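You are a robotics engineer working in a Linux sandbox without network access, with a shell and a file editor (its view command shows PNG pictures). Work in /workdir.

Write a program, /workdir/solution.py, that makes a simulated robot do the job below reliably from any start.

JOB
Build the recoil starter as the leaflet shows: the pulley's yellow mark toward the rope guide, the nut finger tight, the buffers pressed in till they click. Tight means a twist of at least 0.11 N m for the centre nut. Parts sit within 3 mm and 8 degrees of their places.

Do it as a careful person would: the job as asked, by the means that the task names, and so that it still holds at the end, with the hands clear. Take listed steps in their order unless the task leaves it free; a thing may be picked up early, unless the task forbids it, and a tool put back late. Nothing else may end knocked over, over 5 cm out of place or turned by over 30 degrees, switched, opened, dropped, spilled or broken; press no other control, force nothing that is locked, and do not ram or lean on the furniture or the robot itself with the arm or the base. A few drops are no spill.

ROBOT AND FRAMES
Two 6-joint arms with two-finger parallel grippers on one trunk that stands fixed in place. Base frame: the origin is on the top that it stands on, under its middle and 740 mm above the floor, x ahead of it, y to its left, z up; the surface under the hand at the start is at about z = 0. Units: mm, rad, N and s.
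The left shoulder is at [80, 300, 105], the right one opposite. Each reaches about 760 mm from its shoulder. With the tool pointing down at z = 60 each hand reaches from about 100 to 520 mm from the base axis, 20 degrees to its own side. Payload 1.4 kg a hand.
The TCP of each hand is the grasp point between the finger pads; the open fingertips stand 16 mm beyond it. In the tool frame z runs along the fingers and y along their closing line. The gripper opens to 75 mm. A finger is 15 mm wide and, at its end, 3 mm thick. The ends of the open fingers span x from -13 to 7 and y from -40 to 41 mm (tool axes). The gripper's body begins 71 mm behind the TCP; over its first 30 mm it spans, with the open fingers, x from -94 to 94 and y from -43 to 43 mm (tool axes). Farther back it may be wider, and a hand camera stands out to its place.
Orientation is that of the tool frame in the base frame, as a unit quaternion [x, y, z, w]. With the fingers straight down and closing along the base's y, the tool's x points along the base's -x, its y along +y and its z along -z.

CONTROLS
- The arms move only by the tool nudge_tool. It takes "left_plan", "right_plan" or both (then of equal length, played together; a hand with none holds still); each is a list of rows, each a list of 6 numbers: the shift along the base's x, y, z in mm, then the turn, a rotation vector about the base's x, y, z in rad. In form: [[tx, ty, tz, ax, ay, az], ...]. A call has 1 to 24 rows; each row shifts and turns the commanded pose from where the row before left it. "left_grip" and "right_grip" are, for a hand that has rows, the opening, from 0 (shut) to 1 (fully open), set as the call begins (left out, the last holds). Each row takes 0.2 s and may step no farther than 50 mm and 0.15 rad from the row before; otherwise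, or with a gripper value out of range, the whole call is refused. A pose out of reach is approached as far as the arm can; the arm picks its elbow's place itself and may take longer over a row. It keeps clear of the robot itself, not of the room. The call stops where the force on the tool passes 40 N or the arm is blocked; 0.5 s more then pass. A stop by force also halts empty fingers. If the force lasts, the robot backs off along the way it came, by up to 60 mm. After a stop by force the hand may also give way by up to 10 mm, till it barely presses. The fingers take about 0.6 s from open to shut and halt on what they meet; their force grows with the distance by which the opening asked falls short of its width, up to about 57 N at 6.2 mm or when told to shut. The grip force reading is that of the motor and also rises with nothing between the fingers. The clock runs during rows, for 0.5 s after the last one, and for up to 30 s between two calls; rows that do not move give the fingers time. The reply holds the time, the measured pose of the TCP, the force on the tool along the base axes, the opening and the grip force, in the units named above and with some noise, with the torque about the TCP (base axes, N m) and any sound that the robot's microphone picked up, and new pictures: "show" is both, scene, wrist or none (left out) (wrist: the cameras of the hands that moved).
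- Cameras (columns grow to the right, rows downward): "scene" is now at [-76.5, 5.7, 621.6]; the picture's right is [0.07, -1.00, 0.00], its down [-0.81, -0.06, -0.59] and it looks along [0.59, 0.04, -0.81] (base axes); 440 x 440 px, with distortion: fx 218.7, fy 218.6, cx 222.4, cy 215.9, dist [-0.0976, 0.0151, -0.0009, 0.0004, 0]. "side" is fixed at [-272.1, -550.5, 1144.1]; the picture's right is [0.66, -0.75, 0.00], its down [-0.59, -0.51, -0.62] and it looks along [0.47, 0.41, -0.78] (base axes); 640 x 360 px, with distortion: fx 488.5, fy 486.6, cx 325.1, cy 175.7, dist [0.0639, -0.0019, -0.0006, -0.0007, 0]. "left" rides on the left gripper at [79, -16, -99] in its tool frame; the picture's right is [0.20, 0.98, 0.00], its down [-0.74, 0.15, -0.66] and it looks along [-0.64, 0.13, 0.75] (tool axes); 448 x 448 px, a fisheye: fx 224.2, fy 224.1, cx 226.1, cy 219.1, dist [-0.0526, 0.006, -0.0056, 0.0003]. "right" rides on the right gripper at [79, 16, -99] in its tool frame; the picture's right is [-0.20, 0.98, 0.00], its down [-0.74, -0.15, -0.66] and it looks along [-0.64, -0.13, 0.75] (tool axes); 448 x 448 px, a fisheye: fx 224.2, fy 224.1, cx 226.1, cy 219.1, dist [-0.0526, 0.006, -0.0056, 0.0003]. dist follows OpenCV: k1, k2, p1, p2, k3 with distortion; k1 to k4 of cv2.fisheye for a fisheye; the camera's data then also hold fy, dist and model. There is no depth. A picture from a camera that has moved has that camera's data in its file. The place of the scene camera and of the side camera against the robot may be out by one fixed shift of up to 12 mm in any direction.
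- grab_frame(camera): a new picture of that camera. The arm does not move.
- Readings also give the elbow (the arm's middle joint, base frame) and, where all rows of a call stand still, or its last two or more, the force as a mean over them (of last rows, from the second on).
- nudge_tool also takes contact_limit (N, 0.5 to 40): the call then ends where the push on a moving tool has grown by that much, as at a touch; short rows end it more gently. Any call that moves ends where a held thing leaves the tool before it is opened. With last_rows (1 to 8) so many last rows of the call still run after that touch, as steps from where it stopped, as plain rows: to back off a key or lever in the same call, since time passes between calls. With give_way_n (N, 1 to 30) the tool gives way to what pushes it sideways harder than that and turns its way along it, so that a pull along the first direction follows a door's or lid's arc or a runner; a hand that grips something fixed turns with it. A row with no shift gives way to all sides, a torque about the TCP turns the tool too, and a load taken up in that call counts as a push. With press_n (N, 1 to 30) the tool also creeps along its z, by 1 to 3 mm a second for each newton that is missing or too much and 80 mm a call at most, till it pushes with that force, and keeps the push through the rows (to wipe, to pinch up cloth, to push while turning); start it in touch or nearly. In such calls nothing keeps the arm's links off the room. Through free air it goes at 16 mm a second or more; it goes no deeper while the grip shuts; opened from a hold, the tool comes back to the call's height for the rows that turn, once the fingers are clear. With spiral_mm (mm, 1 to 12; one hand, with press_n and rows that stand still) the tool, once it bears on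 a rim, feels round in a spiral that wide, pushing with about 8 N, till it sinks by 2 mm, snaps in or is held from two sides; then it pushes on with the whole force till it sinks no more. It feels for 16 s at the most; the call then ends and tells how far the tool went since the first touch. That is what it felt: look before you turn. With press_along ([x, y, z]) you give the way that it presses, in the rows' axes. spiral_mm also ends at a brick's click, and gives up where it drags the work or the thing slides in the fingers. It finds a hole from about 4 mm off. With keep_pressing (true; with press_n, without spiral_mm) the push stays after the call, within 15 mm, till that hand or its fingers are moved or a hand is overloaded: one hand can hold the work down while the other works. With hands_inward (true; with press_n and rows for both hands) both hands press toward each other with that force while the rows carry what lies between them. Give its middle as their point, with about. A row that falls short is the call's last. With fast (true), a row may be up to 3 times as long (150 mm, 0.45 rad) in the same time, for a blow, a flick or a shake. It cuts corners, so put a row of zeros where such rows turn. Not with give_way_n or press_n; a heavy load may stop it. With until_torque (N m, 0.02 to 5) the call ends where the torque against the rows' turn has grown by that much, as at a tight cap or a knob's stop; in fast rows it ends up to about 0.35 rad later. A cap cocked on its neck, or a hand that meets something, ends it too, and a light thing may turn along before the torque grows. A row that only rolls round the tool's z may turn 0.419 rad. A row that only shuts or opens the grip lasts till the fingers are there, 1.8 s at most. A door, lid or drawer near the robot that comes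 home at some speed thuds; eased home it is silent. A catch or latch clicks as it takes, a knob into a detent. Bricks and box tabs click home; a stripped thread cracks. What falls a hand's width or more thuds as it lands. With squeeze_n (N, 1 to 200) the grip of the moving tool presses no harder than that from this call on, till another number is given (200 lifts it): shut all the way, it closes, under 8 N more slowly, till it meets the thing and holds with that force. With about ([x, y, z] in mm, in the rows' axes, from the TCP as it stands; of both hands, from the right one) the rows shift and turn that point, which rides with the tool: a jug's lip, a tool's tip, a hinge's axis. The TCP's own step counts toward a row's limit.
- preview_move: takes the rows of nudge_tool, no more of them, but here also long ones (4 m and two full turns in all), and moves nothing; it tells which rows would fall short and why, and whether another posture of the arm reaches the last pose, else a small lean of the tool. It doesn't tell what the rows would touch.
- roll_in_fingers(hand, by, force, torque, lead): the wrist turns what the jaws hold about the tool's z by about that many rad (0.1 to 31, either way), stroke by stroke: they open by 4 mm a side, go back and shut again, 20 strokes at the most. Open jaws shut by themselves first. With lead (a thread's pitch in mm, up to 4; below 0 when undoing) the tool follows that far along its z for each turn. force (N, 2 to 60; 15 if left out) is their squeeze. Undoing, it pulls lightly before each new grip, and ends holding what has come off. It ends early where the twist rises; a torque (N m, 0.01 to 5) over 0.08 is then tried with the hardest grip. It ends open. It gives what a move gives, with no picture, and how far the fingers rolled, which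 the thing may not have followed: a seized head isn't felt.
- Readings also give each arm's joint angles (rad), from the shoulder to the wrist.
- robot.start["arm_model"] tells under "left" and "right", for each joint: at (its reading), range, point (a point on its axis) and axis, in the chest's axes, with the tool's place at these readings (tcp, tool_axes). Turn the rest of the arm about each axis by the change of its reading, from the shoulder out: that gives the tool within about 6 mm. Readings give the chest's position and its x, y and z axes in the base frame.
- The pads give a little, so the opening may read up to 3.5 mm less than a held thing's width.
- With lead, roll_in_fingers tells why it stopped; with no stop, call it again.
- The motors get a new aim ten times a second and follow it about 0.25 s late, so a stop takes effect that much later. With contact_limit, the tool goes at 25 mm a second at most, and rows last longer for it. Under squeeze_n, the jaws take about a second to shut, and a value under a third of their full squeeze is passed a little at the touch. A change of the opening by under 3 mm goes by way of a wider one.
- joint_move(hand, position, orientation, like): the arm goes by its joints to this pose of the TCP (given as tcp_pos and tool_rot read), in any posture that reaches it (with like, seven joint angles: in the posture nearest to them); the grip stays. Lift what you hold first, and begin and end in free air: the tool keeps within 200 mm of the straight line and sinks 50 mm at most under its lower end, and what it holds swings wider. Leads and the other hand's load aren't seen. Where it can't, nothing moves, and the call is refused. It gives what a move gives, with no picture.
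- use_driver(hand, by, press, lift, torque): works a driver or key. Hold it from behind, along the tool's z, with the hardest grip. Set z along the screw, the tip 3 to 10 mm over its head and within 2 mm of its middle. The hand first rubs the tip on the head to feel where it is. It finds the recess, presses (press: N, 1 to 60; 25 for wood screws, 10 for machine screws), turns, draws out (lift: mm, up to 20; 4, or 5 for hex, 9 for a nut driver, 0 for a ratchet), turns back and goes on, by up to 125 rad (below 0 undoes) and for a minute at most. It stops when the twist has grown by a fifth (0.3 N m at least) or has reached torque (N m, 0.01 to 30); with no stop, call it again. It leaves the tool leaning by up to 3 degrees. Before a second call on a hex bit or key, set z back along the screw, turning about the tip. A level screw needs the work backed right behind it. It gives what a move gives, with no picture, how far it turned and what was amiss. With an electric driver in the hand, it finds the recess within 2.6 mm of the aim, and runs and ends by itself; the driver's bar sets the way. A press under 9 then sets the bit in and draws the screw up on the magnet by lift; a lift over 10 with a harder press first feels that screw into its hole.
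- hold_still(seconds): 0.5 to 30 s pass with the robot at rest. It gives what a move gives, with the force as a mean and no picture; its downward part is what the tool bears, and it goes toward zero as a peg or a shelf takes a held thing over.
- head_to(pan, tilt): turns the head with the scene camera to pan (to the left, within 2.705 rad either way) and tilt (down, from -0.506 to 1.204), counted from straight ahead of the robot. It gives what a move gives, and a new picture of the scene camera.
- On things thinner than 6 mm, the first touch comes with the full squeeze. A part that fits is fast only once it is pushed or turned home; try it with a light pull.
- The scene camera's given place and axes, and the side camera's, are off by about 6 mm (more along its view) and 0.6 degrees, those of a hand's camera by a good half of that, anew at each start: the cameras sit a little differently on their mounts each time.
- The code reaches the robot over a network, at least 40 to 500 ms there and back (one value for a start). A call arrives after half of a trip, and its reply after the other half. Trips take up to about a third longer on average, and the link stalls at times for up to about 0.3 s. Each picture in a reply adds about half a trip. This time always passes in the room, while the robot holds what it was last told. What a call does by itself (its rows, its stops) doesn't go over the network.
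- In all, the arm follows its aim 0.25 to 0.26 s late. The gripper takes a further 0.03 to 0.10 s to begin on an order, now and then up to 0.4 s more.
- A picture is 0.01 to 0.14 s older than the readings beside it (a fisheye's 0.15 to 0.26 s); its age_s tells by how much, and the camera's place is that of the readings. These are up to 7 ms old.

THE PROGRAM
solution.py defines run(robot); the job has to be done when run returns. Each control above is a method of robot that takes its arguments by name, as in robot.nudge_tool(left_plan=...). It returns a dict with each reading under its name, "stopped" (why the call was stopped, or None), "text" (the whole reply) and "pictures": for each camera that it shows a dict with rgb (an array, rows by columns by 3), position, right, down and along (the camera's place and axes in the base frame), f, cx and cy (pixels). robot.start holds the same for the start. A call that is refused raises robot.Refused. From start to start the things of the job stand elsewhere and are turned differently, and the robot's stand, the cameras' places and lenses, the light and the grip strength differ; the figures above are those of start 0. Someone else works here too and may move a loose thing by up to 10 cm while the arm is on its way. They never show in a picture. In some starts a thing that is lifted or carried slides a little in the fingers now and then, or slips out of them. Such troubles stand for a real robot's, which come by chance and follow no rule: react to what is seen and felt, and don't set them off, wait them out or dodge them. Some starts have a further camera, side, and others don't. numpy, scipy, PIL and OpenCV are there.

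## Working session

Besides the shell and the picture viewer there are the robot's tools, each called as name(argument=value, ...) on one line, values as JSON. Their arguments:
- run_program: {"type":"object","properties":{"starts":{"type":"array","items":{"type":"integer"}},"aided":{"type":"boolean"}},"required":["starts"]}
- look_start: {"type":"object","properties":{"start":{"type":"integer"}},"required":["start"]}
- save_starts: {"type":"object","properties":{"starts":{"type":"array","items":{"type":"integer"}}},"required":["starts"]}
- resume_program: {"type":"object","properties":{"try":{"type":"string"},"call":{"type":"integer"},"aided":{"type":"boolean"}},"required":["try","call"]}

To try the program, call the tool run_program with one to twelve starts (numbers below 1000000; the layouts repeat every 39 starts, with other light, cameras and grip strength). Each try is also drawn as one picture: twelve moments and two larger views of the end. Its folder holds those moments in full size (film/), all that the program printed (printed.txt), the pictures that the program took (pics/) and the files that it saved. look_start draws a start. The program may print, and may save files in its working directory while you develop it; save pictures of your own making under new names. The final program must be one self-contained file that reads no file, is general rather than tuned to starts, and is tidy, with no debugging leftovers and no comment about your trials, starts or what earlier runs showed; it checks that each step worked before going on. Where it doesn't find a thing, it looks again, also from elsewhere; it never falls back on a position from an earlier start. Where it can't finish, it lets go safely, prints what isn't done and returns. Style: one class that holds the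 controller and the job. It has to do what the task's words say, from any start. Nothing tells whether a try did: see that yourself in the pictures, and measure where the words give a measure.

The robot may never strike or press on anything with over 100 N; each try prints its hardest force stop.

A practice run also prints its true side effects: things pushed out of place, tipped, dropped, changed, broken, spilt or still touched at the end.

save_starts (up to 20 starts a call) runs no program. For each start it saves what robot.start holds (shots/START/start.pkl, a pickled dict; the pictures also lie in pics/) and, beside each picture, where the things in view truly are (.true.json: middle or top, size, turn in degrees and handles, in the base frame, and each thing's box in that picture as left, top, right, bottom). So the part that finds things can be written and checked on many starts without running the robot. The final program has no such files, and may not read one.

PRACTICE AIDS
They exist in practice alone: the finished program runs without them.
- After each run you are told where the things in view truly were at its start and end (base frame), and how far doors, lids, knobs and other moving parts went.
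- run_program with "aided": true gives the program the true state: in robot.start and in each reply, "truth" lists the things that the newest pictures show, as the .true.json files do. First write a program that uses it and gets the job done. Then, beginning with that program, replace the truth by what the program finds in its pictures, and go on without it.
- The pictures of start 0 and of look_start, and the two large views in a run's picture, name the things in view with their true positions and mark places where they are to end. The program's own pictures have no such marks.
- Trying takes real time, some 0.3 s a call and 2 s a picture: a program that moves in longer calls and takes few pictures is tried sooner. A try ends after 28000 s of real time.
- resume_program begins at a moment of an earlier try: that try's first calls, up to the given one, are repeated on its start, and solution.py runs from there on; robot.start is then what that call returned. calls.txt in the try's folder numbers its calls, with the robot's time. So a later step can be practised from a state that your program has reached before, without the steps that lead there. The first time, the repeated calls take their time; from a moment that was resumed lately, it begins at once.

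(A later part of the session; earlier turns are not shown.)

```bash
cd /workdir; cat src/d_vision.py src/e_room.py
```

```text
# ---------------------------------------------------------------- seeing

WOOD = np.array([168.0, 136.0, 97.0])
EDGE_BIAS = 0.25  # pixels by which blur and glare may swell a whole outline
CONTRAST = np.float32([[1 / 3, 1 / 3, 1 / 3], [0.9, -0.9, 0], [0.45, 0.45, -0.9]])
TINT_CONTRAST = np.float32([[0.07, 0.07, 0.07], [0.81, -1, 0], [0.4, 0.575, -1.5]])  # nearly blind to shadows on wood


def ramp(value, low, high):
    return np.clip((value - low) / (high - low), 0, 1)


def likeness(rgb, kind):
    """How well colours fit a material, from 0 to 1."""
    r, g, b = np.moveaxis(np.log(rgb + 8), -1, 0)
    warm, yellow = r - g, g - b
    if kind == "red":
        return ramp(warm - np.maximum(0.6 * yellow, 0), 0.2, 0.42)
    if kind == "green":
        return ramp(-warm, 0.1, 0.35) * ramp(yellow, 0.15, 0.33)
    if kind == "blue":
        return ramp(-yellow, 0.15, 0.36) * ramp(-warm, 0.05, 0.2)
    if kind == "brass":
        return ramp(yellow, 0.56, 0.85) * ramp(warm, 0.0, 0.12) * ramp(yellow - warm, 0.1, 0.3)
    if kind == "yellow":
        return ramp(yellow - 1.5 * abs(warm), 0.2, 0.45) * ramp(g, 4.2, 4.6)
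    if kind == "wood":
        return ramp(warm, 0.08, 0.16) * ramp(warm, 0.55, 0.4) * ramp(yellow, 0.17, 0.27) * ramp(yellow, 0.8, 0.6)
    neutral = ramp(abs(r - b), 0.47, 0.27) * ramp(abs(warm), 0.35, 0.2)
    if kind == "pale":
        return ramp(g, 4.92, 5.17) * ramp(yellow, 0.1, 0.2)
    if kind == "grey":
        return np.maximum(neutral, ramp(np.maximum(r, b), 3.8, 3.4))
    if kind == "black":
        return np.maximum(neutral, ramp(np.maximum(r, b), 3.8, 3.4)) * ramp(g, 4.9, 4.55)
    if kind == "white":
        return neutral * ramp(g, 4.4, 4.85)
    return neutral * ramp(g, 3.9, 4.4)


def project(view, points):
    """Pixels of points given in the camera's frame."""
    x, y, z = np.moveaxis(points, -1, 0)
    k = view.dist
    if view.fisheye:
        r = np.hypot(x, y) + 1e-9
        angle = np.arctan2(r, z)
        a2 = np.minimum(angle ** 2, 2.0)
        scale = angle * (1 + a2 * (k[0] + a2 * (k[1] + a2 * (k[2] + a2 * k[3])))) / r
    else:
        z = np.maximum(z, 1e-3)
        r2 = np.minimum((x * x + y * y) / z ** 2, 3.0)
        scale = (1 + r2 * (k[0] + r2 * k[1])) / z
    return np.stack([x * scale, y * scale], -1) * view.focal + view.centre


def pixels(view, points):
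    return project(view, carry(inverse(view.pose), points))


def sight(view, uv):
    """Directions in the world of pixels of a hand's camera."""
    xy = (np.asarray(uv, float) - view.centre) / view.focal
    bent = angle = np.linalg.norm(xy, axis=-1, keepdims=True)
    for _ in range(8):
        angle = bent / np.polyval(np.r_[view.dist[::-1], 1], angle ** 2)
    return np.concatenate([unit(xy) * np.sin(angle), np.cos(angle)], -1) @ view.pose[:3, :3].T


def in_frame(view, uv, margin=5):
    size = np.array(view.rgb.shape[1::-1])
    ok = ((uv > margin) & (uv < size - 1 - margin)).all(-1)
    if view.fisheye:
        off = (uv - view.centre) / view.focal
        on_gripper = (off[..., 1] > 0.36) & (abs(off[..., 0]) < 0.75)
        ok &= (np.linalg.norm(off, axis=-1) < 1.045 - margin / view.focal[0]) & ~on_gripper
    return ok


def lookup(image, uv):
    uv = np.float32(uv)
    out = cv2.remap(image, uv if uv.ndim == 3 else uv[None], None, cv2.INTER_LINEAR, borderMode=cv2.BORDER_REPLICATE)
    return out if uv.ndim == 3 else out[0]


def make_view(picture):
    pose = shift(*picture["position"])
    pose[:3, :3] = Rotation.from_matrix(np.array([picture[k] for k in ("right", "down", "along")]).T).as_matrix()
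    return SimpleNamespace(rgb=np.ascontiguousarray(picture["rgb"], np.uint8), pose=pose, blockers=[], balance=np.ones(3, np.float32),
                           focal=np.array([picture["f"], picture.get("fy", picture["f"])]),
                           centre=np.array([picture["cx"], picture["cy"]]),
                           dist=np.array(picture.get("dist", np.zeros(5)), float),
                           fisheye=picture.get("model") == "fisheye")


def visible(view, points, others=()):
    """Which points the view shows, past the fingers and the other (body, pose) pairs."""
    seen = in_frame(view, pixels(view, points))
    for body, pose in itertools.chain(view.blockers, others):
        back = inverse(pose)
        seen[seen] = ~hidden(body, carry(back, points[seen]), carry(back, view.pose[:3, 3]))
    return seen


def outline(view, body, pose, others=()):
    """Indices of the body's edge points that the view should show; of pale wood, only the lit top stands out."""
    own_eye = carry(inverse(pose), view.pose[:3, 3])
    point, _, first, second, _ = np.moveaxis(body.edges, 1, 0)
    ray = unit(own_eye - point)
    a, b = (ray * first).sum(1), (ray * second).sum(1)
    against = second[:, 2] > 0.9 if body.colour == "pale" else a * b < 0
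    index = np.flatnonzero(np.where(body.painted, a > 0.3, against))
    index = index[visible(view, carry(pose, point[index]), others)]
    lifted = point[index] + unit(first + second)[index] * 1.8 * body.cell
    return index[~hidden(body, lifted, own_eye, body.cell)]


def drawn(view, edges, pose):
    """For edge points: pixel, outward normal in the picture, and pixels along it per mm in the world."""
    world = carry(pose, edges[:, 0])
    uv = pixels(view, world + np.vstack([np.zeros(3), 0.1 * np.eye(3)])[:, None])
    slope = (uv[1:] - uv[0]) * 10
    tangent = np.einsum("knj,nk->nj", slope, edges[:, 1] @ pose[:3, :3].T)
    normal = unit(tangent[:, ::-1] * [1, -1])
    gain = np.einsum("knj,nj->nk", slope, normal)
    sign = np.where((gain * (edges[:, 4] @ pose[:3, :3].T)).sum(1) < 0, -1, 1)[:, None]
    return uv[0], normal * sign, gain * sign


def edge_offsets(view, uv, normal, reach, kind):
    """How far along each normal the picture's likeliest edge lies, and how clear it is (0 to 1)."""
    at = np.arange(-np.ceil(2 * reach) - 4, np.ceil(2 * reach) + 4.1) / 2
    line = uv[:, None] + normal[:, None] * at[:, None]
    rgb = sum(lookup(view.rgb, line + normal[:, None, ::-1] * [side, -side]) / np.float32(3) for side in (-0.8, 0, 0.8))
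    rgb *= view.balance
    colour, like = rgb @ (TINT_CONTRAST if kind in ("brass", "blue", "green") else CONTRAST).T, likeness(rgb, kind)
    change = np.linalg.norm(colour[:, 4:-1] - colour[:, 1:-4], axis=2)
    before, here, after = change[:, :-2], change[:, 1:-1], change[:, 2:]
    at = at[3:-4] + 0.25
    strength = here / (rgb[:, 3:-4].mean(2) + 30)
    inner, outer = like[:, :-7], like[:, 7:]
    clear = strength ** 2 / (strength ** 2 + 0.07 ** 2) * (0.3 + 0.7 * inner) * (1 - 0.55 * outer)
    merit = ((here >= before) & (here > after)) * clear * strength ** 0.4 * np.exp(-1.2 * (at / reach) ** 2)
    best = np.arange(len(uv)), merit.argmax(1)
    bend = np.minimum(before[best] - 2 * here[best] + after[best], -1e-6)
    offset = at[best[1]] + 0.5 * np.clip((before[best] - after[best]) / (2 * bend), -0.5, 0.5)
    return offset, clear[best] * (merit[best] > 0)


def spread(*sigma):
    """An information matrix from six standard deviations (three in mm, three in degrees)."""
    return np.diag(1 / (np.array(sigma, float) * [1, 1, 1, DEG, DEG, DEG]) ** 2)


def fit(body, pose, views, prior, reach=(6, 4, 3, 2, 1.5), others=(), anchor=None):
    """Moves the body till its edges lie on those of the pictures.

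    Gives its pose, the information on it, and the share of its visible edge that was found.
    """
    anchor = pose if anchor is None else anchor
    looseness = spread(0.4, 0.4, 0.4, 0.15, 0.15, 0.15)
    for limit in reach:
        information, pull, found, count = np.zeros((6, 6)), np.zeros(6), 0.0, 0
        for view in views:
            edges = body.edges[outline(view, body, pose, others)]
            if len(edges) < 4:
                continue
            uv, normal, gain = drawn(view, edges, pose)
            offset, clear = edge_offsets(view, uv, normal, limit, body.colour)
            rows = np.c_[gain, np.cross(edges[:, 0] @ pose[:3, :3].T, gain)]
            left = offset
            for _ in range(3):
                weight = clear / (1 + (left / (0.35 * limit)) ** 2) ** 2 / (0.5 + 0.1 * limit) ** 2
                swell = weight / (weight.sum() + 1 / EDGE_BIAS ** 2)
                plain = (rows - swell @ rows).T * weight
                h, g = plain @ rows, plain @ offset
                left = offset - rows @ np.linalg.solve(h + prior, g + prior @ step_between(pose, anchor))
            share = looseness @ np.linalg.inv(h + looseness) if len(views) > 1 else np.eye(6)
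            information, pull = information + share @ h, pull + share @ g
            found, count = found + (clear * np.exp(-(left / 0.9) ** 2)).sum(), count + len(edges)
        pose = stepped(pose, np.linalg.solve(information + prior, pull + prior @ step_between(pose, anchor)))
    return SimpleNamespace(pose=pose, information=information, score=found / (count + 4), count=count)


def grid(low, high, cell, z=0.0):
    """Points of a level plane, as rows of y and columns of x."""
    x, y = np.meshgrid(np.arange(low[0], high[0], cell), np.arange(low[1], high[1], cell))
    return np.stack([x, y, np.full_like(x, z)], -1)


def colours_at(view, points):
    uv = pixels(view, points)
    return lookup(view.rgb, uv) * view.balance, in_frame(view, uv)


def balanced(view):
    """Scales the view's colours so that the bench's wood looks the same in all pictures."""
    rgb, seen = colours_at(view, grid(view.pose[:2, 3] - 260, view.pose[:2, 3] + 260, 8.0))
    rgb = rgb[seen]
    for _ in range(2):
        wood = rgb[likeness(rgb * view.balance, "wood") > 0.05]
        if len(wood) > 60:
            view.balance = np.float32(WOOD / np.median(wood, axis=0))
    return view


def patches(mask):
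    """The connected parts of a mask, each as a pair of index arrays, largest first."""
    labels, _ = ndimage.label(mask)
    found = [tuple(index + side.start for index, side in zip(np.nonzero(labels[window] == k + 1), window))
             for k, window in enumerate(ndimage.find_objects(labels))]
    return sorted(found, key=lambda patch: -len(patch[0]))


def red_patches(view):
    """Middles of the red patches on the bench that are about as large as the housing."""
    points = grid((60, -600), (680, 600), 4.0, FLOOR)
    rgb, seen = colours_at(view, points)
    mask = ndimage.binary_closing((likeness(rgb, "red") > 0.5) & seen, iterations=2)
    return [points[patch].mean(0) for patch in patches(mask) if 400 < len(patch[0]) < 2500]


def housing_in(view, point):
    """Fits the housing to the red patch near the point, turned by any number of quarter turns."""
    points = grid(point - 170, point + 170, 2.0, 38)
    rgb, seen = colours_at(view, points)
    red = patches(ndimage.binary_closing((likeness(rgb, "red") > 0.5) & seen, iterations=3))
    if not red:
        return None
    middle, _, angle = cv2.minAreaRect(np.float32(points[red[0]][:, :2]))
    return max((fit(HOUSING, shift(*middle, z) @ turn((angle + more) * DEG * Z), [view], spread(20, 20, 20, 4, 4, 15),
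                    (18, 14, 11, 9, 7, 5, 4, 3, 2)) for more in (-10, 0, 10) for z in (-10, 10)), key=lambda f: f.score)


def notch_evidence(view, pose):
    """How well the view agrees with the housing's notch, vents and yellow mark lying as in this pose."""
    mark = carry(pose, np.linspace([0, -58, FLOOR], [0, -45, FLOOR], 8))
    return (likeness(colours_at(view, mark)[0], "yellow").mean()
            + fit(HOUSING, pose, [view], spread(1, 1, 1, 0.3, 0.3, 0.3), (2, 1.5)).score)


def sighting(view, found):
    """The joints' readings, where the camera saw the housing, and the covariance of that."""
    return view.q, inverse(view.pose) @ found.pose, np.linalg.inv(found.information + spread(50, 50, 50, 20, 20, 20))


# ---------------------------------------------------------------- keeping clear

def box(half_x, half_y, bottom, top, x=0.0, y=0.0, corner=0.0, wall=1e4):
    return x, y, (bottom + top) / 2, half_x, half_y, (top - bottom) / 2, corner, wall


def drum(radius, bottom, top, x=0.0, y=0.0, wall=1e4):
    return box(radius, radius, bottom, top, x, y, radius, wall)


BULK = {
    "housing": [box(88, 72, 0, PLATE_TOP), box(88, 14, 0, 29), box(66, 66, 0, RIM, corner=14, wall=4),
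                drum(7, 0, SHAFT_TOP), drum(3, 0, STUD_TOP)]
    + [drum(10.4, 0, RIM + 1, x, y) for x, y in SOCKET * np.array(CORNERS)],
    "surroundings": [box(1500, 50, 0, 900, y=450), box(200, 260, 0, 230, 850, 130), box(200, 260, 0, 230, -850, 130)],
    "leaflet": [box(213, 157, -20, 1, y=155)],
    "bench": [box(2000, 2000, -200, 0)],
    "pole": [drum(58, 0, 40), drum(38, 0, 700)],
    "arm base": [box(45, 105, 0, 25), drum(62, 0, 160)],
    "cassette": [drum(26, 0, 11), box(5, 4, 0, 6.5, x=28)],
    "disc": [drum(26, 0, 1.5)],
    "pulley": [drum(42, 0, 11.3), drum(27, 0, HUB_TOP), drum(1.8, 0, 26, 20, 14), drum(1.8, 0, 26, -20, -14)],
    "pawl": [drum(5, 0, 8), drum(4.5, 0, 8, -1.5, 7), drum(3, 0, 8, -4, 14.5), drum(2.6, -9, 0)],
    "bush": [drum(10, 0, 9)],
    "retainer": [drum(24, 0, 2), drum(10.5, 0, 11)],
    "nut": [drum(7.5, 0, 12)],
    "guide": [box(10, 7.5, 0, 18)],
    "baffle": [box(66, 66, 0, 2.7, corner=14, wall=21), drum(62, 0, 2.7, wall=17), drum(48.9, 0, 15, wall=4.1)],
    "buffer": [drum(4.6, 0, 10), drum(9.5, 10, 21)],
    "shim board": [box(36, 36, 0, 11), box(4, 28, 0, 18, x=15), box(4, 28, 0, 18, x=-15)],
    "parts board": [box(90, 56, 0, 18), box(75, 36, 0, 24)],
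}
BULK["housing"][1:2] = [box(11, 14, 0, 29, x=x) for x in (-77, 77)] + [box(62, 62, 0, FLOOR, corner=10)]
FLOORS = {"parts board": BULK["parts board"][:1], "shim board": [box(36, 36, 0, 11), box(19, 28, 0, 18)],
          "baffle": BULK["baffle"][:2]}
LEAFLET = shift(0, 195, 4) @ turn(59 * DEG * X)
WORK_AREA = np.array([[-520, -400], [520, 280]])


def room_of(things):
    """The blocks of all things, each given as (blocks, pose), ready for distances()."""
    return SimpleNamespace(blocks=np.vstack([blocks for blocks, _ in things]),
                           frames=np.array([inverse(pose) for blocks, pose in things for _ in blocks]))


def distances(room, points):
    """Signed distance from each block (rows) to each point (columns)."""
    b = room.blocks[:, None]
    local = points @ room.frames[:, :3, :3].transpose(0, 2, 1) + room.frames[:, None, :3, 3]
    x, y, z = np.moveaxis(abs(local - b[..., :3]) - b[..., 3:6], -1, 0)

    def joined(u, v):
        return np.hypot(np.maximum(u, 0), np.maximum(v, 0)) + np.minimum(np.maximum(u, v), 0)

    across = joined(x + b[..., 6], y + b[..., 6]) - b[..., 6]
    return joined(np.maximum(across, -across - b[..., 7]), z)


def clearances(room, balls, pose):
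    return (distances(room, carry(pose, balls[:, :3])) - balls[:, 3]).min(1)


@functools.lru_cache(maxsize=None)
def hand_balls(gap):
    """Balls (x, y, z, radius) that stand for a hand with this opening, in the tool's frame."""
    balls = [(x, y, -82, 19) for x in (-79, -44, -8) for y in (-32, 0, 32)]
    balls += [(-44, 0, -118, 38), (-44, 0, -166, 46), (79, 14, -103, 24), (79, -14, -103, 24),
              (50, 0, -128, 24), (14, 0, -138, 24)]
    for side in (-1, 1):
        rings = finger(side, gap).rings
        for z in (16, 14.3, 10, 5, -1, -8, -16, -25, -34, -44, -54):
            a, b, c, d = (np.array([np.interp(z, rings[:, 0, 2], rings[:, j, k]) for k in range(3)]) for j in range(4))
            for start, end in ((a, b), (d, c)):
                balls += [(*p, 0.045 * (TIP - z)) for p in np.linspace(start, end, 3 + int((TIP - z) / 16))]
    return np.array(balls, float)


def extent(a, b, lever=120.0):
    step = step_between(a, b)
    return np.linalg.norm(step[:3]) + lever * np.linalg.norm(step[3:])


def within_reach(hand, aim, margin, error):
    """The tool's pose in that posture, drawn in or tipped forward as far as the joints' limits ask."""
    aim = np.array(aim, float)
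    for _ in range(300):
        pose = posture(hand, *aim)
        q = true_joints(hand, pose, error)
        over = q - np.clip(q, JOINT_RANGE[:, 0] + margin, JOINT_RANGE[:, 1] - margin)
        if over[2]:
            aim[1] += 2 * np.sign(over[2])
        elif over.any():
            aim[3:] += 0.008 * np.sign(over[3:]) * [1, -SIDE[hand], -SIDE[hand]]
        else:
            break
    return pose


def route(hand, start, goal, height, reach, error):
    """Poses from start to goal: up to that height, in to that reach, across, out and down."""
    legs = []
    for pose in (start, goal):
        low = posture_of(hand, pose)
        high = np.r_[low[:2], max(low[2], height), low[3:]]
        legs.append([low, high, np.r_[high[0], min(high[1], reach), high[2:]]])
    knots, path = legs[0] + legs[1][::-1], [start]
    for a, b in zip(knots, knots[1:]):
        count = int(np.ceil(np.linalg.norm((b - a) * [b[1] + 60, 1, 1.3, 260, 260, 220]) / 30))
        path += [within_reach(hand, aim, 0.04, error) for aim in np.linspace(a, b, count + 1)[1:]]
    return path[:max(1, len(path) - 1)] + [goal]
```

```bash
cd /workdir; cat src/f_finding.py src/g_grasps.py tools/debug_head.py mains/prep.py mains/t1.py mains/t2.py tools/dev.py tools/rv.py tools/ed.py lg; ls runs | tail -30; du -sh runs
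```

```text
# ---------------------------------------------------------------- finding things on the bench

CELL = 2.0
GOOD_FIT = 0.3


def middle_of(kind, pose):
    return carry(pose, BODY[kind].middle)


def resting(kind, rest, yaw, spot):
    """The pose of a thing that lies in that way and heading, with its middle over the spot."""
    pose = turn(yaw * Z) @ rest
    pose[:3, 3] = spot - np.r_[middle_of(kind, pose)[:2], carry(pose, BODY[kind].corners)[:, 2].min()]
    return pose


def headings(kind, rest, step):
    """Headings, about a step apart, in which a thing that lies in that way looks different."""
    period = 2 * np.pi / (KIND[kind].order if abs(rest[2, 2]) > 0.9 else 1 + KIND[kind].reversible)
    return np.linspace(0, period, int(np.ceil(period / step - 0.01)), endpoint=False)


def ground(points, things):
    """The height of the bench, or of the flat things on it, under each point."""
    flat_points = points.reshape(-1, 3)
    heights = np.zeros(len(flat_points))
    for blocks, pose in things:
        near = np.flatnonzero(np.linalg.norm(flat_points[:, :2] - pose[:2, 3], axis=1) < 120)
        for block in blocks:
            top = carry(pose, (block[2] + block[5] - 0.1) * Z)
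            level = top[2] - (flat_points[near, :2] - top[:2]) @ pose[:2, 2] / pose[2, 2]
            on = distances(room_of([([block], pose)]), np.c_[flat_points[near, :2], level])[0] < 0
            heights[near[on]] = np.maximum(heights[near[on]], level[on] + 0.1)
    return heights.reshape(points.shape[:-1])


def mosaic(views, points, others):
    """The colours of a grid of points, each from the views that show it best."""
    coarse = points[::3, ::3]
    total, weights = np.zeros(points.shape, np.float32), np.full(points.shape[:2], 1e-20, np.float32)
    for view in views:
        ray = view.pose[:3, 3] - coarse
        weight = 250 * ray[..., 2] ** 2 / np.linalg.norm(ray, axis=-1) ** 3
        near = weight > 0.13
        near[near] = visible(view, coarse[near], others)
        weight = ndimage.binary_erosion(near, border_value=1) * weight ** 7
        weight = np.kron(weight, np.ones((3, 3)))[:points.shape[0], :points.shape[1]]
        for window in ndimage.find_objects(np.uint8(weight > 0)):
            total[window] += colours_at(view, points[window])[0] * weight[window][..., None]
            weights[window] += weight[window]
    return np.where(weights[..., None] > 1e-12, total / weights[..., None], WOOD).astype(np.float32)


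@functools.lru_cache(maxsize=None)
def stencil(kind, yaw):
    """A filter that answers to the thing's footprint and against the band round it."""
    body = BODY[kind]
    band = 3 if body.radius < 20 else 5
    half = CELL * (int(body.radius / CELL) + band + 2)
    points = carry(turn(-yaw * Z), grid((-half, -half), (half + 1, half + 1), CELL)) + body.middle * [1, 1, 0]
    inner = np.any([inside(body, points + z * Z) for z in (0.7, 5)], axis=0)
    if body.radius < 20:
        inner = ndimage.binary_fill_holes(inner)
    outer = ndimage.binary_dilation(inner, iterations=band + 2) & ~ndimage.binary_dilation(inner, iterations=2)
    return np.float32(inner / inner.sum() - outer / outer.sum())


def likely_places(kind, rgb, free, count):
    """Cells of a mosaic, each with a heading, where the colours suggest the thing."""
    colour = BODY[kind].colour
    like = likeness(rgb, "grey" if colour == "black" or kind == "disc" else colour)
    if kind == "shim board":
        like = np.maximum(like, likeness(rgb, "steel"))
    yaws = headings(kind, np.eye(4), 15 * DEG) if kind in FLAT_THINGS else [0.0]
    answers = np.array([cv2.filter2D(like, -1, stencil(kind, yaw)) for yaw in yaws])
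    best = answers.max(0) * free
    peaks = np.argwhere((best == ndimage.maximum_filter(best, int(0.4 * BODY[kind].radius) + 2)) & (best > 0.12))
    peaks = sorted(map(tuple, peaks), key=lambda cell: -best[cell])[:count]
    return [(cell, yaws[answers[(..., *cell)].argmax()]) for cell in peaks]


def best_views(views, kind, point, others, count=3):
    """The nearest views that show the surroundings of the point from above."""
    radius = 0.5 * BODY[kind].radius
    around = point + radius * np.array([X, -X, Y, -Y, 0.3 * Z])
    ranked = []
    for view in views:
        ray = view.pose[:3, 3] - point
        distance = np.linalg.norm(ray)
        if distance < 330 + 4 * radius + 0.4 * ray[2] and ray[2] > 0.42 * distance:
            share = visible(view, around, others).mean()
            if share > 0.7:
                ranked.append((distance ** 1.5 / np.sqrt(ray[2]) / share, view))
    return [view for _, view in sorted(ranked, key=lambda pair: pair[0])[:count]]


def match(kind, spot, yaw, views, others, floors):
    """The pose, among all the ways in which the thing can lie at the spot, that fits the views best."""
    body = BODY[kind]
    level, loose = spread(8, 8, 2, 0.6, 0.6, 20), spread(3, 3, 3, 9, 9, 9)
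    scale = views[0].focal[0] / np.linalg.norm(views[0].pose[:3, 3] - spot)
    reach = np.array([3, 2.2, 1.6, 1.2]) * max(1.2, scale * (1.2 + body.radius / 30))
    starts = [resting(kind, rest, angle, spot) for rest in KIND[kind].rests
              for angle in ([yaw] if body.radius > 70 else headings(kind, rest, KIND[kind].step))]
    rough = sorted((fit(body, pose, views[:2], level, reach, others) for pose in starts), key=lambda f: -f.score)
    fits = [(1.0, fit(body, f.pose, views, level, (3, 2, 2, 1.5), others)) for f in rough[:4]]
    if len(views) > 1:
        fits += [(0.9, fit(body, f.pose, views, loose, (4, 3, 3, 2, 2, 1.5, 1.5), others)) for f in rough[:3]]
    for trust, found in fits:
        corners = carry(found.pose, body.corners)
        floating = max((corners[:, 2] - ground(corners, floors)).min(), -corners[:, 2].min())
        found.score *= trust * ramp(floating, 10, 3)
    return max((found for _, found in fits), key=lambda f: f.score)


def overlap(a, b):
    """Whether two finds are the same thing on the bench."""
    small, large = sorted(BODY[find.kind].radius for find in (a, b))
    apart = np.linalg.norm((middle_of(a.kind, a.pose) - middle_of(b.kind, b.pose))[:2])
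    if a.kind in FLAT_THINGS or b.kind in FLAT_THINGS:
        return a.kind in FLAT_THINGS and b.kind in FLAT_THINGS and apart < 0.8 * large
    return apart < 0.75 * large


# ---------------------------------------------------------------- grasps, and ways from one place to another

STEEPEST = 36 * DEG


def grasps(centre, width, reach, pitches, spins=(0,), frame=np.eye(4)):
    """Ways to hold a part round a centre, with the fingertips reaching that far past it."""
    found = []
    for spin, pitch in itertools.product(np.array(spins) * DEG, np.array(pitches) * DEG):
        depth = max(2.5, (reach - 5.5 * abs(np.sin(pitch))) / np.cos(pitch))
        pose = shift(*centre) @ frame @ turn(spin * Z) @ turn(-pitch * Y) @ DOWN @ shift(-0.7, 0, depth - TIP)
        found.append(SimpleNamespace(pose=pose, width=width, cost=pitch ** 2))
    return found


def symmetries(kind):
    """The turns that leave a part looking the same."""
    flips = [np.eye(4)] + [shift(z=2 * BODY[kind].middle[2]) @ UPSIDE_DOWN] * KIND[kind].reversible
    return np.array([turn(angle * Z) @ flip for flip in flips
                     for angle in np.linspace(0, 2 * np.pi, KIND[kind].order, endpoint=False)])


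SLANTS, STEEP = (-24, -12, 0, 12, 24, 36), (-54, 54)
GRASPS = {
    "cassette": grasps((0, 0, 7), 52, 4, SLANTS, [*range(-40, 41, 20), *range(140, 221, 20)]),
    "disc": grasps((0, 0, 0.75), 52, 4.5, SLANTS),
    "pulley": grasps((0, 0, 19), 54, 5, SLANTS, range(0, 360, 20)),
    "pawl": grasps((-2.3, 11, 4), 8, 2.5, (0,), [90], inverse(PAWL_ON_BACK))
    + grasps((-1, 11.3, 4), 8, 2.5, (-15, 15), [90], inverse(PAWL_ON_BACK))
    + grasps((-0.4, 2.5, 5.5), 9.4, 3.5, SLANTS[:5], (12, 192)),
    "bush": grasps((0, 0, 6), 19.8, 4, SLANTS) + grasps((0, 0, 5), 19.8, 6, STEEP),
    "retainer": grasps((0, 0, 8.5), 21, 4.5, SLANTS),
    "nut": grasps((0, 0, 8), 13.9, 5, SLANTS, [90]) + grasps((0, 0, 6.5), 16, 6, STEEP),
    "guide": grasps((0, 0, 13), 15, 5, SLANTS) + grasps((0, 0, 11), 20, 5, STEEP, [90]) + grasps((0, 0, 11), 15, 6, STEEP),
    "baffle": [g for a in range(0, 90, 15)
               for g in grasps(carry(turn(a * DEG * Z), (0, 46.85, 10)), 4.1, 5.5, SLANTS[1:], (a, a + 180))],
    "buffer": grasps((0, 0, 17), 19, 4.5, SLANTS) + grasps((0, 0, 16.5), 19, 6, STEEP)
    + grasps((0, 0, 14), 19, 5.5, (-36, 0, 36), frame=UPSIDE_DOWN),
}


def eased(kind, pose, tools):
    """Tool poses from which the part, tipped a little where the tool would lie too flat, falls into its pose."""
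    axis = tools[..., :3, 2]
    excess = np.clip(np.arccos(np.clip(-axis[..., 2], -1, 1)) - STEEPEST, 0, 20 * DEG)
    tips = np.tile(np.eye(4), (*excess.shape, 1, 1))
    turns = unit(np.cross(axis, -Z)) * excess[..., None]
    tips[..., :3, :3] = Rotation.from_rotvec(turns.reshape(-1, 3)).as_matrix().reshape(*excess.shape, 3, 3)
    middle = middle_of(kind, pose)
    tips[..., :3, 3] = middle - tips[..., :3, :3] @ middle + (0.6 * BODY[kind].radius * np.sin(excess))[..., None] * Z
    return tips @ tools


def strain(hand, tools, lift, error):
    """How awkward the arm finds these tool poses and those a lift above them; infinite if out of reach."""
    spare = np.minimum(*(leeway(true_joints(hand, shift(z=up) @ tools, error)) for up in (0, lift)))
    return np.where(spare > 0.05, 0.02 / np.maximum(spare, 0.05) + 0.5 * (1 + tools[..., 2, 2]), np.inf)


def crowding(room, tool, width):
    """How cramped a grasp is (infinite if the hand has no room), and the opening with which to come and go."""
    options = []
    for margin, cost in ((12, 0), (7, 0.15), (4, 0.6)):
        balls = hand_balls(round(width + margin))
        clear = min(clearances(room, balls, shift(z=up) @ tool).min() for up in (0, 8, 18))
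        bulk = clearances(room, balls[balls[:, 2] < -20], tool).min()
        options.append((cost + 0.5 / (clear + 1) + 2 / (bulk + 1) if clear > -0.5 and bulk > 1 else np.inf, width + margin))
        if clear > 2.5 or clear < -6:
            break
    return min(options)


def cheapest_chain(take, leave, goals):
    """The cheapest series of transfers (from, hold, to) from place 0 to a goal, given costs by place and hold."""
    cost, chains = np.r_[0, np.full(len(take) - 1, np.inf)], [[] for _ in take]
    for _ in range(4):
        holding = cost[:, None] + take
        reached, source = holding.min(0) + leave, holding.argmin(0)
        chains = [chains[source[hold]] + [(source[hold], hold, place)] if reached[place, hold] < cost[place] else chains[place]
                  for place, hold in enumerate(reached.argmin(1))]
        cost = np.minimum(cost, reached.min(1))
    best = min(goals, key=lambda place: cost[place])
    return cost[best], chains[best]


import pickle, time, traceback, glob, os
np.set_printoptions(precision=2, suppress=True, linewidth=200)
UNITS = np.array([1, 1, 1, DEG, DEG, DEG])
CALLS = [0, 0, 0.0]
_LOG = [None]
NAME={'spring cassette':'cassette','spring cover disc':'disc','rope pulley':'pulley','pawl':'pawl','friction bush':'bush','pawl retainer':'retainer','centre nut':'nut','rope guide':'guide','air baffle':'baffle','corner buffer':'buffer','shim board':'shim board','starter parts board':'parts board'}
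def DEBUG(*a):
    if _LOG[0] is None:
        print(*a)
    else:
        print('[c%d p%d t%.0f]' % tuple(CALLS), *[('%.2f' % x if isinstance(x, float) else x) for x in a], file=_LOG[0], flush=True)
class Spy:
    def __init__(s, robot):
        s.r = robot; s.start = robot.start; s.Refused = robot.Refused; s.last_truth = robot.start.get('truth'); _LOG[0] = open('log.txt', 'w'); s.raw = open('raw.txt', 'w')
    def __getattr__(s, name):
        def f(**k):
            o = getattr(s.r, name)(**k); CALLS[0] += 1; CALLS[1] += len(o.get('pictures') or {}); CALLS[2] = o.get('time_s', CALLS[2])
            s.last_truth = o.get('truth')
            print('#', CALLS[0], name, {a: (np.round(np.sum(b, 0), 2).tolist(), len(b)) if 'plan' in a else b for a, b in k.items()}, file=s.raw); print(o.get('text'), file=s.raw, flush=True)
            return o
        return f
def pack(v):
    d = {k: x for k, x in vars(v).items() if k not in ('blockers', 'rgb')}; d['png'] = cv2.imencode('.png', v.rgb)[1]; return d
def unpack(d):
    v = SimpleNamespace(**d); v.rgb = cv2.imdecode(v.png, 1); del v.png
    v.blockers = [(FINGER[side], v.tool @ shift(y=side * v.gap / 2)) for side in (-1, 1)]; return v
def CK(b, tag=''):
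    state = {k: x for k, x in vars(b).items() if k not in ('robot', 'reply', 'snapshot', 'views')}
    pickle.dump(dict(state=state, calls=list(CALLS)), open('ck_%d_%.1f.pkl' % (CALLS[0], CALLS[2]), 'wb'))
    return 'CK %s cpu %.0f' % (tag, time.process_time())
def begin(robot):
    """A spied builder; on a resumed run, with the state of the newest checkpoint of that moment."""
    R = Spy(robot); t = robot.start['time_s']; b = StarterBuilder(R)
    if t > 0:
        import base64, zlib; f = min(SAVED, key=lambda k: abs(k - t)); S = pickle.loads(zlib.decompress(base64.b64decode(SAVED[f])))
        vars(b).update(S['state']); CALLS[:] = S['calls']; DEBUG('resumed', f)
    snap = b.snapshot
    def snapshot(h):
        v = snap(h); v.truth = R.last_truth; v.call = CALLS[0]
        with open('views.pkl', 'ab') as o:
            d = pack(v); d['png'] = cv2.imencode('.webp', v.rgb, [cv2.IMWRITE_WEBP_QUALITY, 101])[1] if 0 else None
            d.update(n=len(R.shots), housing=b.housing); pickle.dump(d, o)
        R.shots.append(v); return v
    R.shots = []; b.snapshot = snapshot
    return R, b, t > 0
def TRUE(b, kind):
    return [(t['centre'], t['yaw'], t['tilt']) for t in (getattr(b.robot, 'last_truth', None) or []) if NAME.get(t['name']) == kind]

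def prepare(b):
    V = []
    for h in HANDS: b.park(h, 0); b.park(h)
    first = b.find_housing()
    for h in (first, OTHER[first]):
        V += b.calibrate(h); V += b.survey(h, V, 7, 170)
        DEBUG(h, (b.error[h] - USUAL_ERROR) / ERROR_SIZE)
    V = [b.place_view(v) for v in V]
    pickle.dump(dict(views=[pack(v) for v in V], state={k: x for k, x in vars(b).items() if k not in ('robot', 'reply', 'snapshot')}), open('survey.pkl', 'wb'))
    b.find_leaflet(V); b.take_stock(V); DEBUG(CK(b))
RING = [(r * np.cos(a), r * np.sin(a), 0) for r in (1.5, 3) for a in np.arange(6) * np.pi / 3]
def run(robot):
    R, b, resumed = begin(robot); b.calibrated = resumed
    try:
        if not resumed: prepare(b)
        for kind, z, entry, offs in (('cassette', FLOOR, STUD_TOP - FLOOR, [(0, 0, y) for y in (2.5, -2.5, 5, -5)]), ('disc', FLOOR + 15, STUD_TOP - FLOOR - 15, RING), ('pulley', FLOOR + 12.5, STUD_TOP - FLOOR - 12.5, RING)):
            if any(t.kind == kind and t.fitted for t in b.things): continue
            near = None
            while True:
                thing = b.locate(kind, near)
                way = b.plan(thing, [b.housing @ shift(z=z)], entry + 8)
                b.pick(thing, way)
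                if way.seated: break
                b.set_down(way); near = middle_of(kind, thing.pose)
            goal = b.insert(way, entry, 2.5, RING)
            b.move(way.hand, goal); b.let_go(way.hand, way.gaps[1]); thing.pose, thing.fitted = way.target, True
            b.rise(way.hand, 50); v = b.look(way.hand)
            f = fit(BODY[kind], thing.pose, [v], spread(.5, .5, 3, 1, 1, 5), others=b.others(thing))
            DEBUG('placed', kind, f.score, step_between(thing.pose, f.pose) / UNITS, TRUE(b, kind)); DEBUG(CK(b))
        for roll in (-1.6, -0.5, 0.5, 1.6): b.views_of(carry(b.housing, 60 * Z), 62, [roll])
        for t in b.things:
            if t.kind in ('bush', 'nut', 'pawl', 'guide', 'retainer', 'buffer') and t.pose is not None: b.views_of(middle_of(t.kind, t.pose), 50)
    except Exception: print(traceback.format_exc()[-600:])
RING = [(r * np.cos(a), r * np.sin(a), 0) for r in (1.5, 3) for a in np.arange(6) * np.pi / 3]
def run(robot):
    R, b, resumed = begin(robot); b.calibrated = resumed
    try:
        pulley = next(t for t in b.things if t.kind == 'pulley')
        holes = [pulley.pose @ turn(a * Z) @ shift(PAWL_HOLE, 0, HUB_TOP) for a in (0, np.pi)]
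        while holes:
            lean = turn(8.4 * DEG * Z) @ turn(-13 * DEG * Y) @ turn(-8.4 * DEG * Z)
            seats = [h @ turn(-a * DEG * Z) @ shift(z=0.5) @ lean @ shift(z=6.5) for h in holes for a in range(55, 200, 15)]
            near = None
            while True:
                thing = b.locate('pawl', near)
                way = b.plan(thing, seats, 20)
                b.pick(thing, way)
                if way.seated: break
                b.set_down(way); near = middle_of('pawl', thing.pose)
            hole = holes.pop(int(np.argmin([extent(h, way.target, 0) for h in holes])))
            b.travel(way.hand, shift(z=60) @ way.target @ inverse(b.held.pose)); b.check_hold(); DEBUG(CK(b))
            goal = b.insert(way, 3, -0.5, RING)
            b.look(way.hand); DEBUG('down', TRUE(b, 'pawl'))
            here = b.tool(way.hand); b.move(way.hand, shift(z=1.5) @ here, gap=13, rest=3); b.held = None
            b.look(way.hand); DEBUG('open', TRUE(b, 'pawl'), b.gap(way.hand), step_between(here, b.tool(way.hand)) / UNITS)
            back = unit(here[:3, 2] * [-1, -1, 0])
            b.move(way.hand, shift(*16 * back + 2 * Z) @ here, stride=5); b.look(way.hand); DEBUG('back', TRUE(b, 'pawl'))
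            b.move(way.hand, shift(*30 * back + 25 * Z) @ here)
            V = b.views_of(hole[:3, 3], 65)
            f = max((fit(BODY['pawl'], hole @ turn(a * DEG * Z), V, spread(1, 1, 2, 5, 5, 15), others=b.others(thing)) for a in range(0, 360, 20)), key=lambda f: f.score)
            DEBUG('in hole', f.score, step_between(hole, f.pose) / UNITS, TRUE(b, 'pawl')); thing.pose, thing.score = f.pose, f.score
            way = b.plan(thing, [hole @ turn(2 * DEG * Z)], 20); b.pick(thing, way); goal = b.insert(way, 9, 2, RING)
            b.move(way.hand, goal); b.let_go(way.hand, way.gaps[1]); thing.pose, thing.fitted = hole, True
            v = b.look(way.hand); f = fit(BODY['pawl'], thing.pose, [v], spread(.5, .5, 3, 1, 1, 5), others=b.others(thing))
            DEBUG('placed', f.score, step_between(thing.pose, f.pose) / UNITS, TRUE(b, 'pawl'), TRUE(b, 'pulley')); DEBUG(CK(b))
    except Exception: print(traceback.format_exc()[-400:])
import sys,glob,pickle,os
sys.path.insert(0,'/workdir/tools')
_src=''.join(open(f).read() for f in sorted(glob.glob('/workdir/src/[a-y]_*.py'))); open('/tmp/allsrc.py','w').write(_src); exec(compile(_src,'/tmp/allsrc.py','exec'))
exec(open('/workdir/tools/debug_head.py').read())
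import cam
from cam import save,lab
def overlay(view,body,pose,half=None,n=300,others=(),extra=()):
    c=pixels(view,carry(pose,body.middle))
    if half is None: half=max(12,1.15*np.abs(pixels(view,carry(pose,body.corners))-c).max())
    s=n/(2*half); M=np.array([[s,0,n/2-s*c[0]],[0,s,n/2-s*c[1]]])
    im=cv2.warpAffine(view.rgb,M,(n,n),flags=cv2.INTER_CUBIC)
    im=np.ascontiguousarray((255*(im/255.)**0.75).astype(np.uint8))
    for b,p in [(body,pose)]+list(extra):
        e=b.edges[outline(view,b,p,others)]
        for u in pixels(view,carry(p,e[:,0])): cv2.circle(im,tuple(np.int32((u*s+M[:,2])*16)),10,(0,255,255),-1,cv2.LINE_AA,4)
    return im
def ringfit(body,poses,views,key=None,reach=2):
    G={}
    for v,pose in zip(views,poses):
        i=outline(v,body,pose); e=body.edges[i]
        if len(e)<4: continue
        uv,nm,g=drawn(v,e,pose); off,cl=edge_offsets(v,uv,nm,reach,body.colour); g=g@pose[:3,:3]
        for ee,gg,o,c,pt in zip(e,g,off,cl,body.painted[i]):
            out=unit((ee[2]+ee[3])*[1,1,0]) if not pt else ee[3]
            k=(key(ee[0]) if key else round(float(np.hypot(*ee[0,:2])),0),'side' if abs(ee[1,2])>0.3 else str(round(ee[0,2],1)),'paint' if pt else '')
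            G.setdefault(k,[]).append((gg@out,gg[2],o,c))
    for k in sorted(G):
        a=np.array(G[k]); w=a[:,3].copy()
        if len(a)<8: continue
        for it in range(8):
            H=a[:,:2].T@(a[:,:2]*w[:,None])+np.eye(2)*0.5; x=np.linalg.solve(H,a[:,:2].T@(a[:,2]*w)); r=a[:,2]-a[:,:2]@x; w=a[:,3]/(1+(r/0.6)**2)
        print('  ',k,len(a),'out,z',x,'clear %.2f med %.2f'%(a[:,3].mean(),np.median(abs(r))))
from dev import *
from PIL import Image
def rdir(run,start): return '/workdir/runs/%03d_start%d'%(run,start)
def views(run,start):
    d=rdir(run,start); out=[]; f=open(d+'/views.pkl','rb')
    files=[p for p in sorted(glob.glob(d+'/pics/*.png')) if ('_left' in p or '_right' in p) and not os.path.basename(p).startswith('000')]
    while True:
        try: v=SimpleNamespace(**pickle.load(f))
        except EOFError: return out
        v.rgb=cv2.imdecode(v.png,1) if v.png is not None else np.array(Image.open(files[v.n]).convert('RGB')); del v.png
        v.blockers=[(FINGER[s],v.tool@shift(y=s*v.gap/2)) for s in(-1,1)]; out.append(v)
def state(run,start,call=None):
    fs=sorted(glob.glob(rdir(run,start)+'/ck_*'),key=lambda p:int(p.split('ck_')[1].split('_')[0]))
    if call is not None: fs=[p for p in fs if int(p.split('ck_')[1].split('_')[0])<=call] or fs[:1]
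    from fake import Fake
    b=StarterBuilder(Fake(start%39)); vars(b).update(pickle.load(open(fs[-1],'rb'))['state']); return b
import re,glob
def rep(old,new,count=1):
    hits=[f for f in sorted(glob.glob('/workdir/src/*.py')) if old in open(f).read()]
    assert len(hits)==1,(hits,old[:80])
    s=open(hits[0]).read(); assert count==0 or s.count(old)==count,(s.count(old),old[:80]); open(hits[0],'w').write(s.replace(old,new))
def span(name):
    for f in sorted(glob.glob('/workdir/src/*.py')):
        s=open(f).read(); m=re.search(r'^( *)def '+name+r'\(',s,re.M)
        if m:
            e=re.compile(r'^ {0,%d}[^ \n]'%len(m.group(1)),re.M).search(s,m.end())
            return f,s,m.start(),e.start() if e else len(s),len(m.group(1))
    raise KeyError(name)
def setdef(name,text):
    f,s,a,b,ind=span(name); text=text.strip('\n')
    open(f,'w').write(s[:a]+(text+('\n\n' if ind else '\n\n\n') if text else '')+s[b:])
def after(name,text):
    f,s,a,b,ind=span(name); open(f,'w').write(s[:b]+text.strip('\n')+('\n\n' if ind else '\n\n\n')+s[b:])
if __name__=='__main__':
    import sys
    for n in sys.argv[1:]:
        f,s,a,b,_=span(n); print(s[a:b].rstrip()+'\n')
#!/bin/bash
# ./lg RUN START [from-call]
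grep -v 'cand\|  housing' /workdir/runs/$(printf %03d $1)_start$2/log.txt | awk -v c=${3:-0} '{n=substr($1,3)+0; if (n>=c) print}' | sed 's/array//g; s/np.float64//g; s/  */ /g; s/ p[0-9]* t[0-9]*\]/]/' | cut -c1-${W:-170}
007_start117
007_start39
007_start78
008_start0
008_start1
008_start16
008_start3
009_start0
009_start1
009_start12
009_start16
009_start2
009_start21
009_start26
009_start27
009_start3
009_start31
009_start33
009_start6
010_start0
011_start0
011_start1
011_start2
011_start6
012_start0
012_start1
012_start31
012_start6
013_start0
014_start0
617M	runs
```

```bash
cd /workdir; ls v data runs/014_start0 runs/014_start0/film | head -80; ./lg 14 0 170 | tail -50
```

```text
data:
ba0.pkl
cal0.pkl
h0.pkl
h117.pkl
h39.pkl
h78.pkl
m0.pkl
pool.pkl
pool2.pkl
s0a.pkl
s0b.pkl
s0log.pkl
sv0.pkl
sv1.pkl
sv12.pkl
sv16.pkl
sv2.pkl
sv21.pkl
sv26.pkl
sv27.pkl
sv3.pkl
sv31.pkl
sv33.pkl
sv6.pkl
x0.pkl

runs/014_start0:
calls.txt
ck_204_434.5.pkl
film
film.png
log.txt
pics
printed.txt
raw.txt
solution.py
views.pkl

runs/014_start0/film:
00_358s.png
01_358s.png
02_377s.png
03_377s.png
04_397s.png
05_397s.png
06_421s.png
07_421s.png
08_444s.png
09_444s.png
10_460s.png
11_460s.png

v:
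a.png
b.png
log.txt
o1.txt
o2.txt
rep.txt
[c170] resumed 357.70
[c174] located pawl 0.65 [221.58 1.83 4.1 ] tilt 90.28 [([208.0, 5.0, 4.0], -99.0, 90), ([173.0, -7.0, 4.0], 96.0, 90)]
[c174] plan pawl 8.81 [('right', 0, 0, ([ 0., -0., 15.]), 20), ('right', 55, 0, ([ 0., -0., -38.]), 20), ('right', 55, 1, ([-13., 8., -32.]), 20), ('right', 1, 1, ([ 76.,
[c179] hover 0.61 94 [ 1.44 0.4 0.01 -0.05 0.04 1.75]
[c183] gripped 7.80 40.10 [-0.33 -0.07 -0.33 0.03 -0.05 -0.04]
[c187] lower -1.50 [-0.34 0.53 -0.8 -0.13 0.07 -0.1 ] [0.5, -1.4, 3.2] None
[c195] located pawl 0.64 [117.6 -87.34 4.61] tilt 89.98 [([104.0, -85.0, 4.0], -150.0, 90), ([173.0, -7.0, 4.0], 96.0, 90)]
[c195] plan pawl 5.15 [('right', 0, 1, ([-14., 8., -31.]), 20), ('right', 1, 1, ([ 76., 29., -86.]), 15)]
[c198] hover 0.66 94 [-0.42 -1.46 -0.03 0.02 0.05 -0.61]
[c201] gripped 8.10 38.70 [ 0.2 -0.42 0.18 -0.13 0.02 0.06]
[c204] in hand 0.63 75 [-0.62 0.08 -0.07 -0.16 0.22 0.41] gap 8.10
[c204] CK cpu 6
[c206] in hand 0.61 78 [ 0.05 0.07 0.1 -0.23 0.1 0.15] gap 8.10
[c211] lower -5.50 [-0.23 0.63 -2.29 0.29 -0.36 0.11] [0.1, 0.1, 1.6] None
[c212] lower -6.00 [ 0.1 0.23 -3.88 0.2 -0.35 -0.06] [-0.5, -0.3, 0.6] None
[c212] insert pawl (0, 0, 0) -3.88
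[c213] down [([345.0, 19.0, 62.0], -145.0, 13), ([173.0, -7.0, 4.0], 96.0, 90)]
[c215] open [([345.0, 19.0, 62.0], -144.0, 15), ([173.0, -7.0, 4.0], 96.0, 90)] 12.90 [ 0.37 -0.28 1.97 0.1 -0.21 -0.14]
[c217] back [([343.0, 17.0, 58.0], -161.0, 0), ([173.0, -7.0, 4.0], 96.0, 90)]
[c222] in hole 0.76 [ -1.27 -0.13 0.28 -2.16 -3.37 -73.24] [([343.0, 17.0, 58.0], -161.0, 0), ([173.0, -7.0, 4.0], 96.0, 90)]
[c222] plan pawl inf []
```

View /workdir/runs/014_start0/film.png

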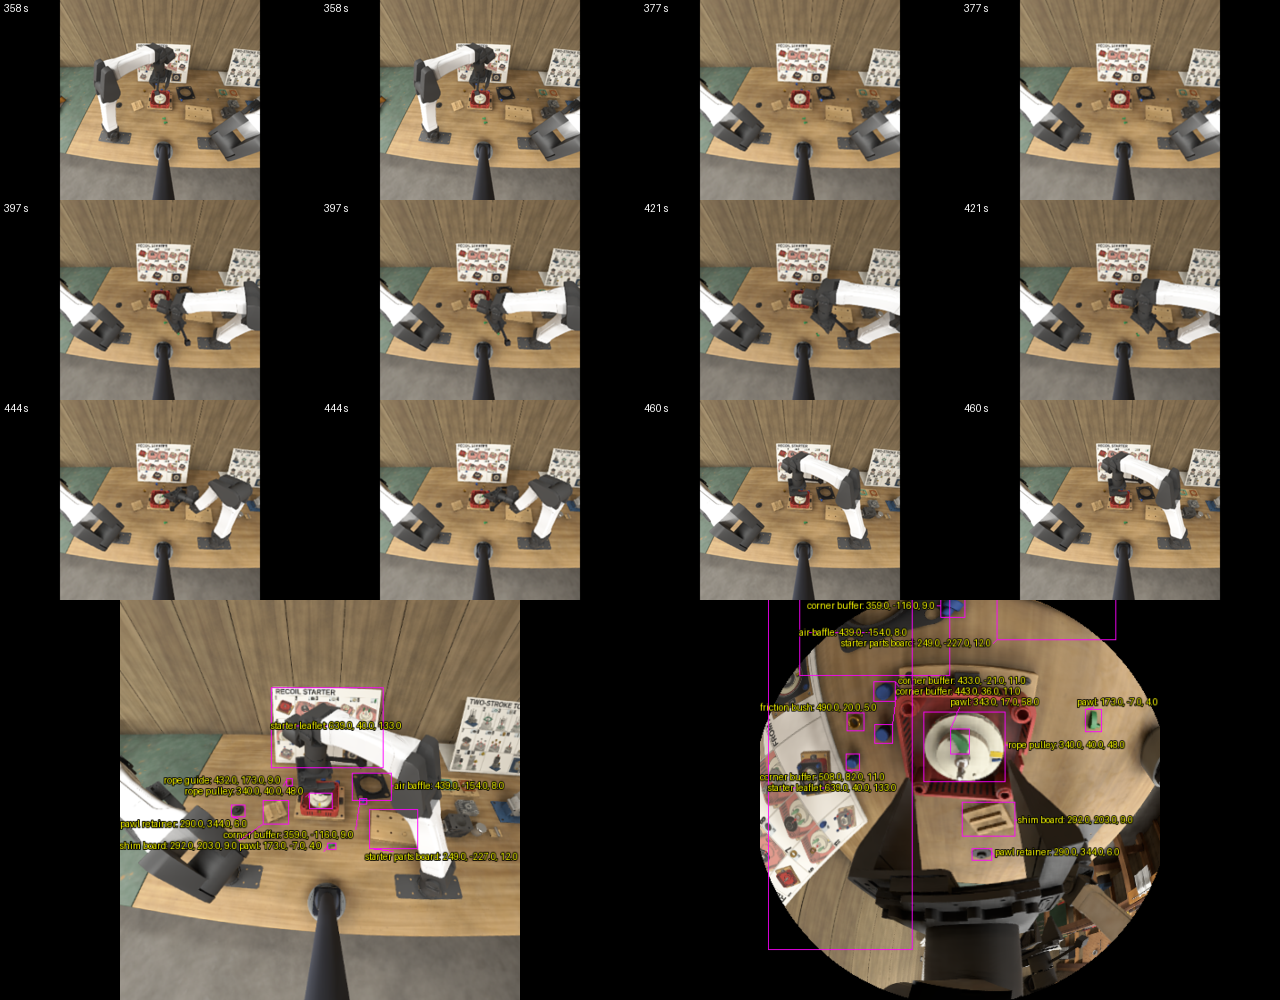

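```bash
cd /workdir; ls runs/014_start0/pics | tail; cat runs/014_start0/printed.txt | head -60; ls shots/0/pics; cat tools/cam.py | head -30
```

```text
251_right.json
251_right.png
253_right.json
253_right.png
255_right.json
255_right.png
258_right.json
258_right.png
260_right.json
260_right.png
Traceback (most recent call last):
  File "solution.py", line 1598, in run
    way = b.plan(thing, [hole @ turn(2 * DEG * Z)], 20); b.pick(thing, way); goal = b.insert(way, 9, 2, RING)
  File "solution.py", line 1419, in plan
    raise NoWay(f"there is no way to take the {kind}")
<run_path>.NoWay: there is no way to take the pawl

000_left.json
000_left.png
000_left.true.json
000_right.json
000_right.png
000_right.true.json
000_scene.json
000_scene.png
000_scene.true.json
000_side.json
000_side.png
000_side.true.json
import numpy as np, cv2, json, pickle
def camR(p): return np.array([p['right'],p['down'],p['along']],float).T
def projc(p,X):
    X=np.asarray(X,float); k=p['dist']
    if p['model']=='fisheye':
        r=np.hypot(X[...,0],X[...,1])+1e-12; t=np.arctan2(r,X[...,2]); t2=np.minimum(t*t,2.2)
        s=t*(1+t2*(k[0]+t2*(k[1]+t2*(k[2]+t2*k[3]))))/r
        x,y=X[...,0]*s,X[...,1]*s
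    else:
        a,b=X[...,0]/X[...,2],X[...,1]/X[...,2]; r2=a*a+b*b; s=1+r2*(k[0]+r2*(k[1]+r2*k[4]))
        x=a*s+2*k[2]*a*b+k[3]*(r2+2*a*a); y=b*s+k[2]*(r2+2*b*b)+2*k[3]*a*b
    return np.stack([p['cx']+p['f']*x,p['cy']+p['fy']*y],-1)
def proj(p,X): return projc(p,(np.asarray(X,float)-p['position'])@camR(p))
def rect(p,o,u,v,w,h):
    j,i=np.meshgrid(np.arange(w),np.arange(h))
    X=np.array(o)+j[...,None]*np.array(u)+i[...,None]*np.array(v)
    m=proj(p,X).astype(np.float32)
    return cv2.remap(p['rgb'],m[...,0],m[...,1],cv2.INTER_LANCZOS4)
def load(f):
    p=json.load(open(f.replace('.png','.json'))); p['rgb']=cv2.imread(f)[...,::-1].copy(); p['position']=np.array(p['position']); return p
def save(ims,cols,name='/workdir/v/a.png'):
    ims=list(ims)
    while len(ims)%cols: ims.append(np.zeros_like(ims[0]))
    cv2.imwrite(name,np.vstack([np.hstack(ims[i:i+cols]) for i in range(0,len(ims),cols)])[...,::-1])
def crop(p,X,half,n=200,up=(0,0,1)):
    X=np.array(X,float); d=X-p['position']; d/=np.linalg.norm(d)
    u=np.cross(d,up); 
    if np.linalg.norm(u)<0.15: u=np.array(p['right'])-d*(d@p['right'])
    u/=np.linalg.norm(u); v=np.cross(d,u); s=2*half/n
    return rect(p,X-half*u-half*v,u*s,v*s,n,n)
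```

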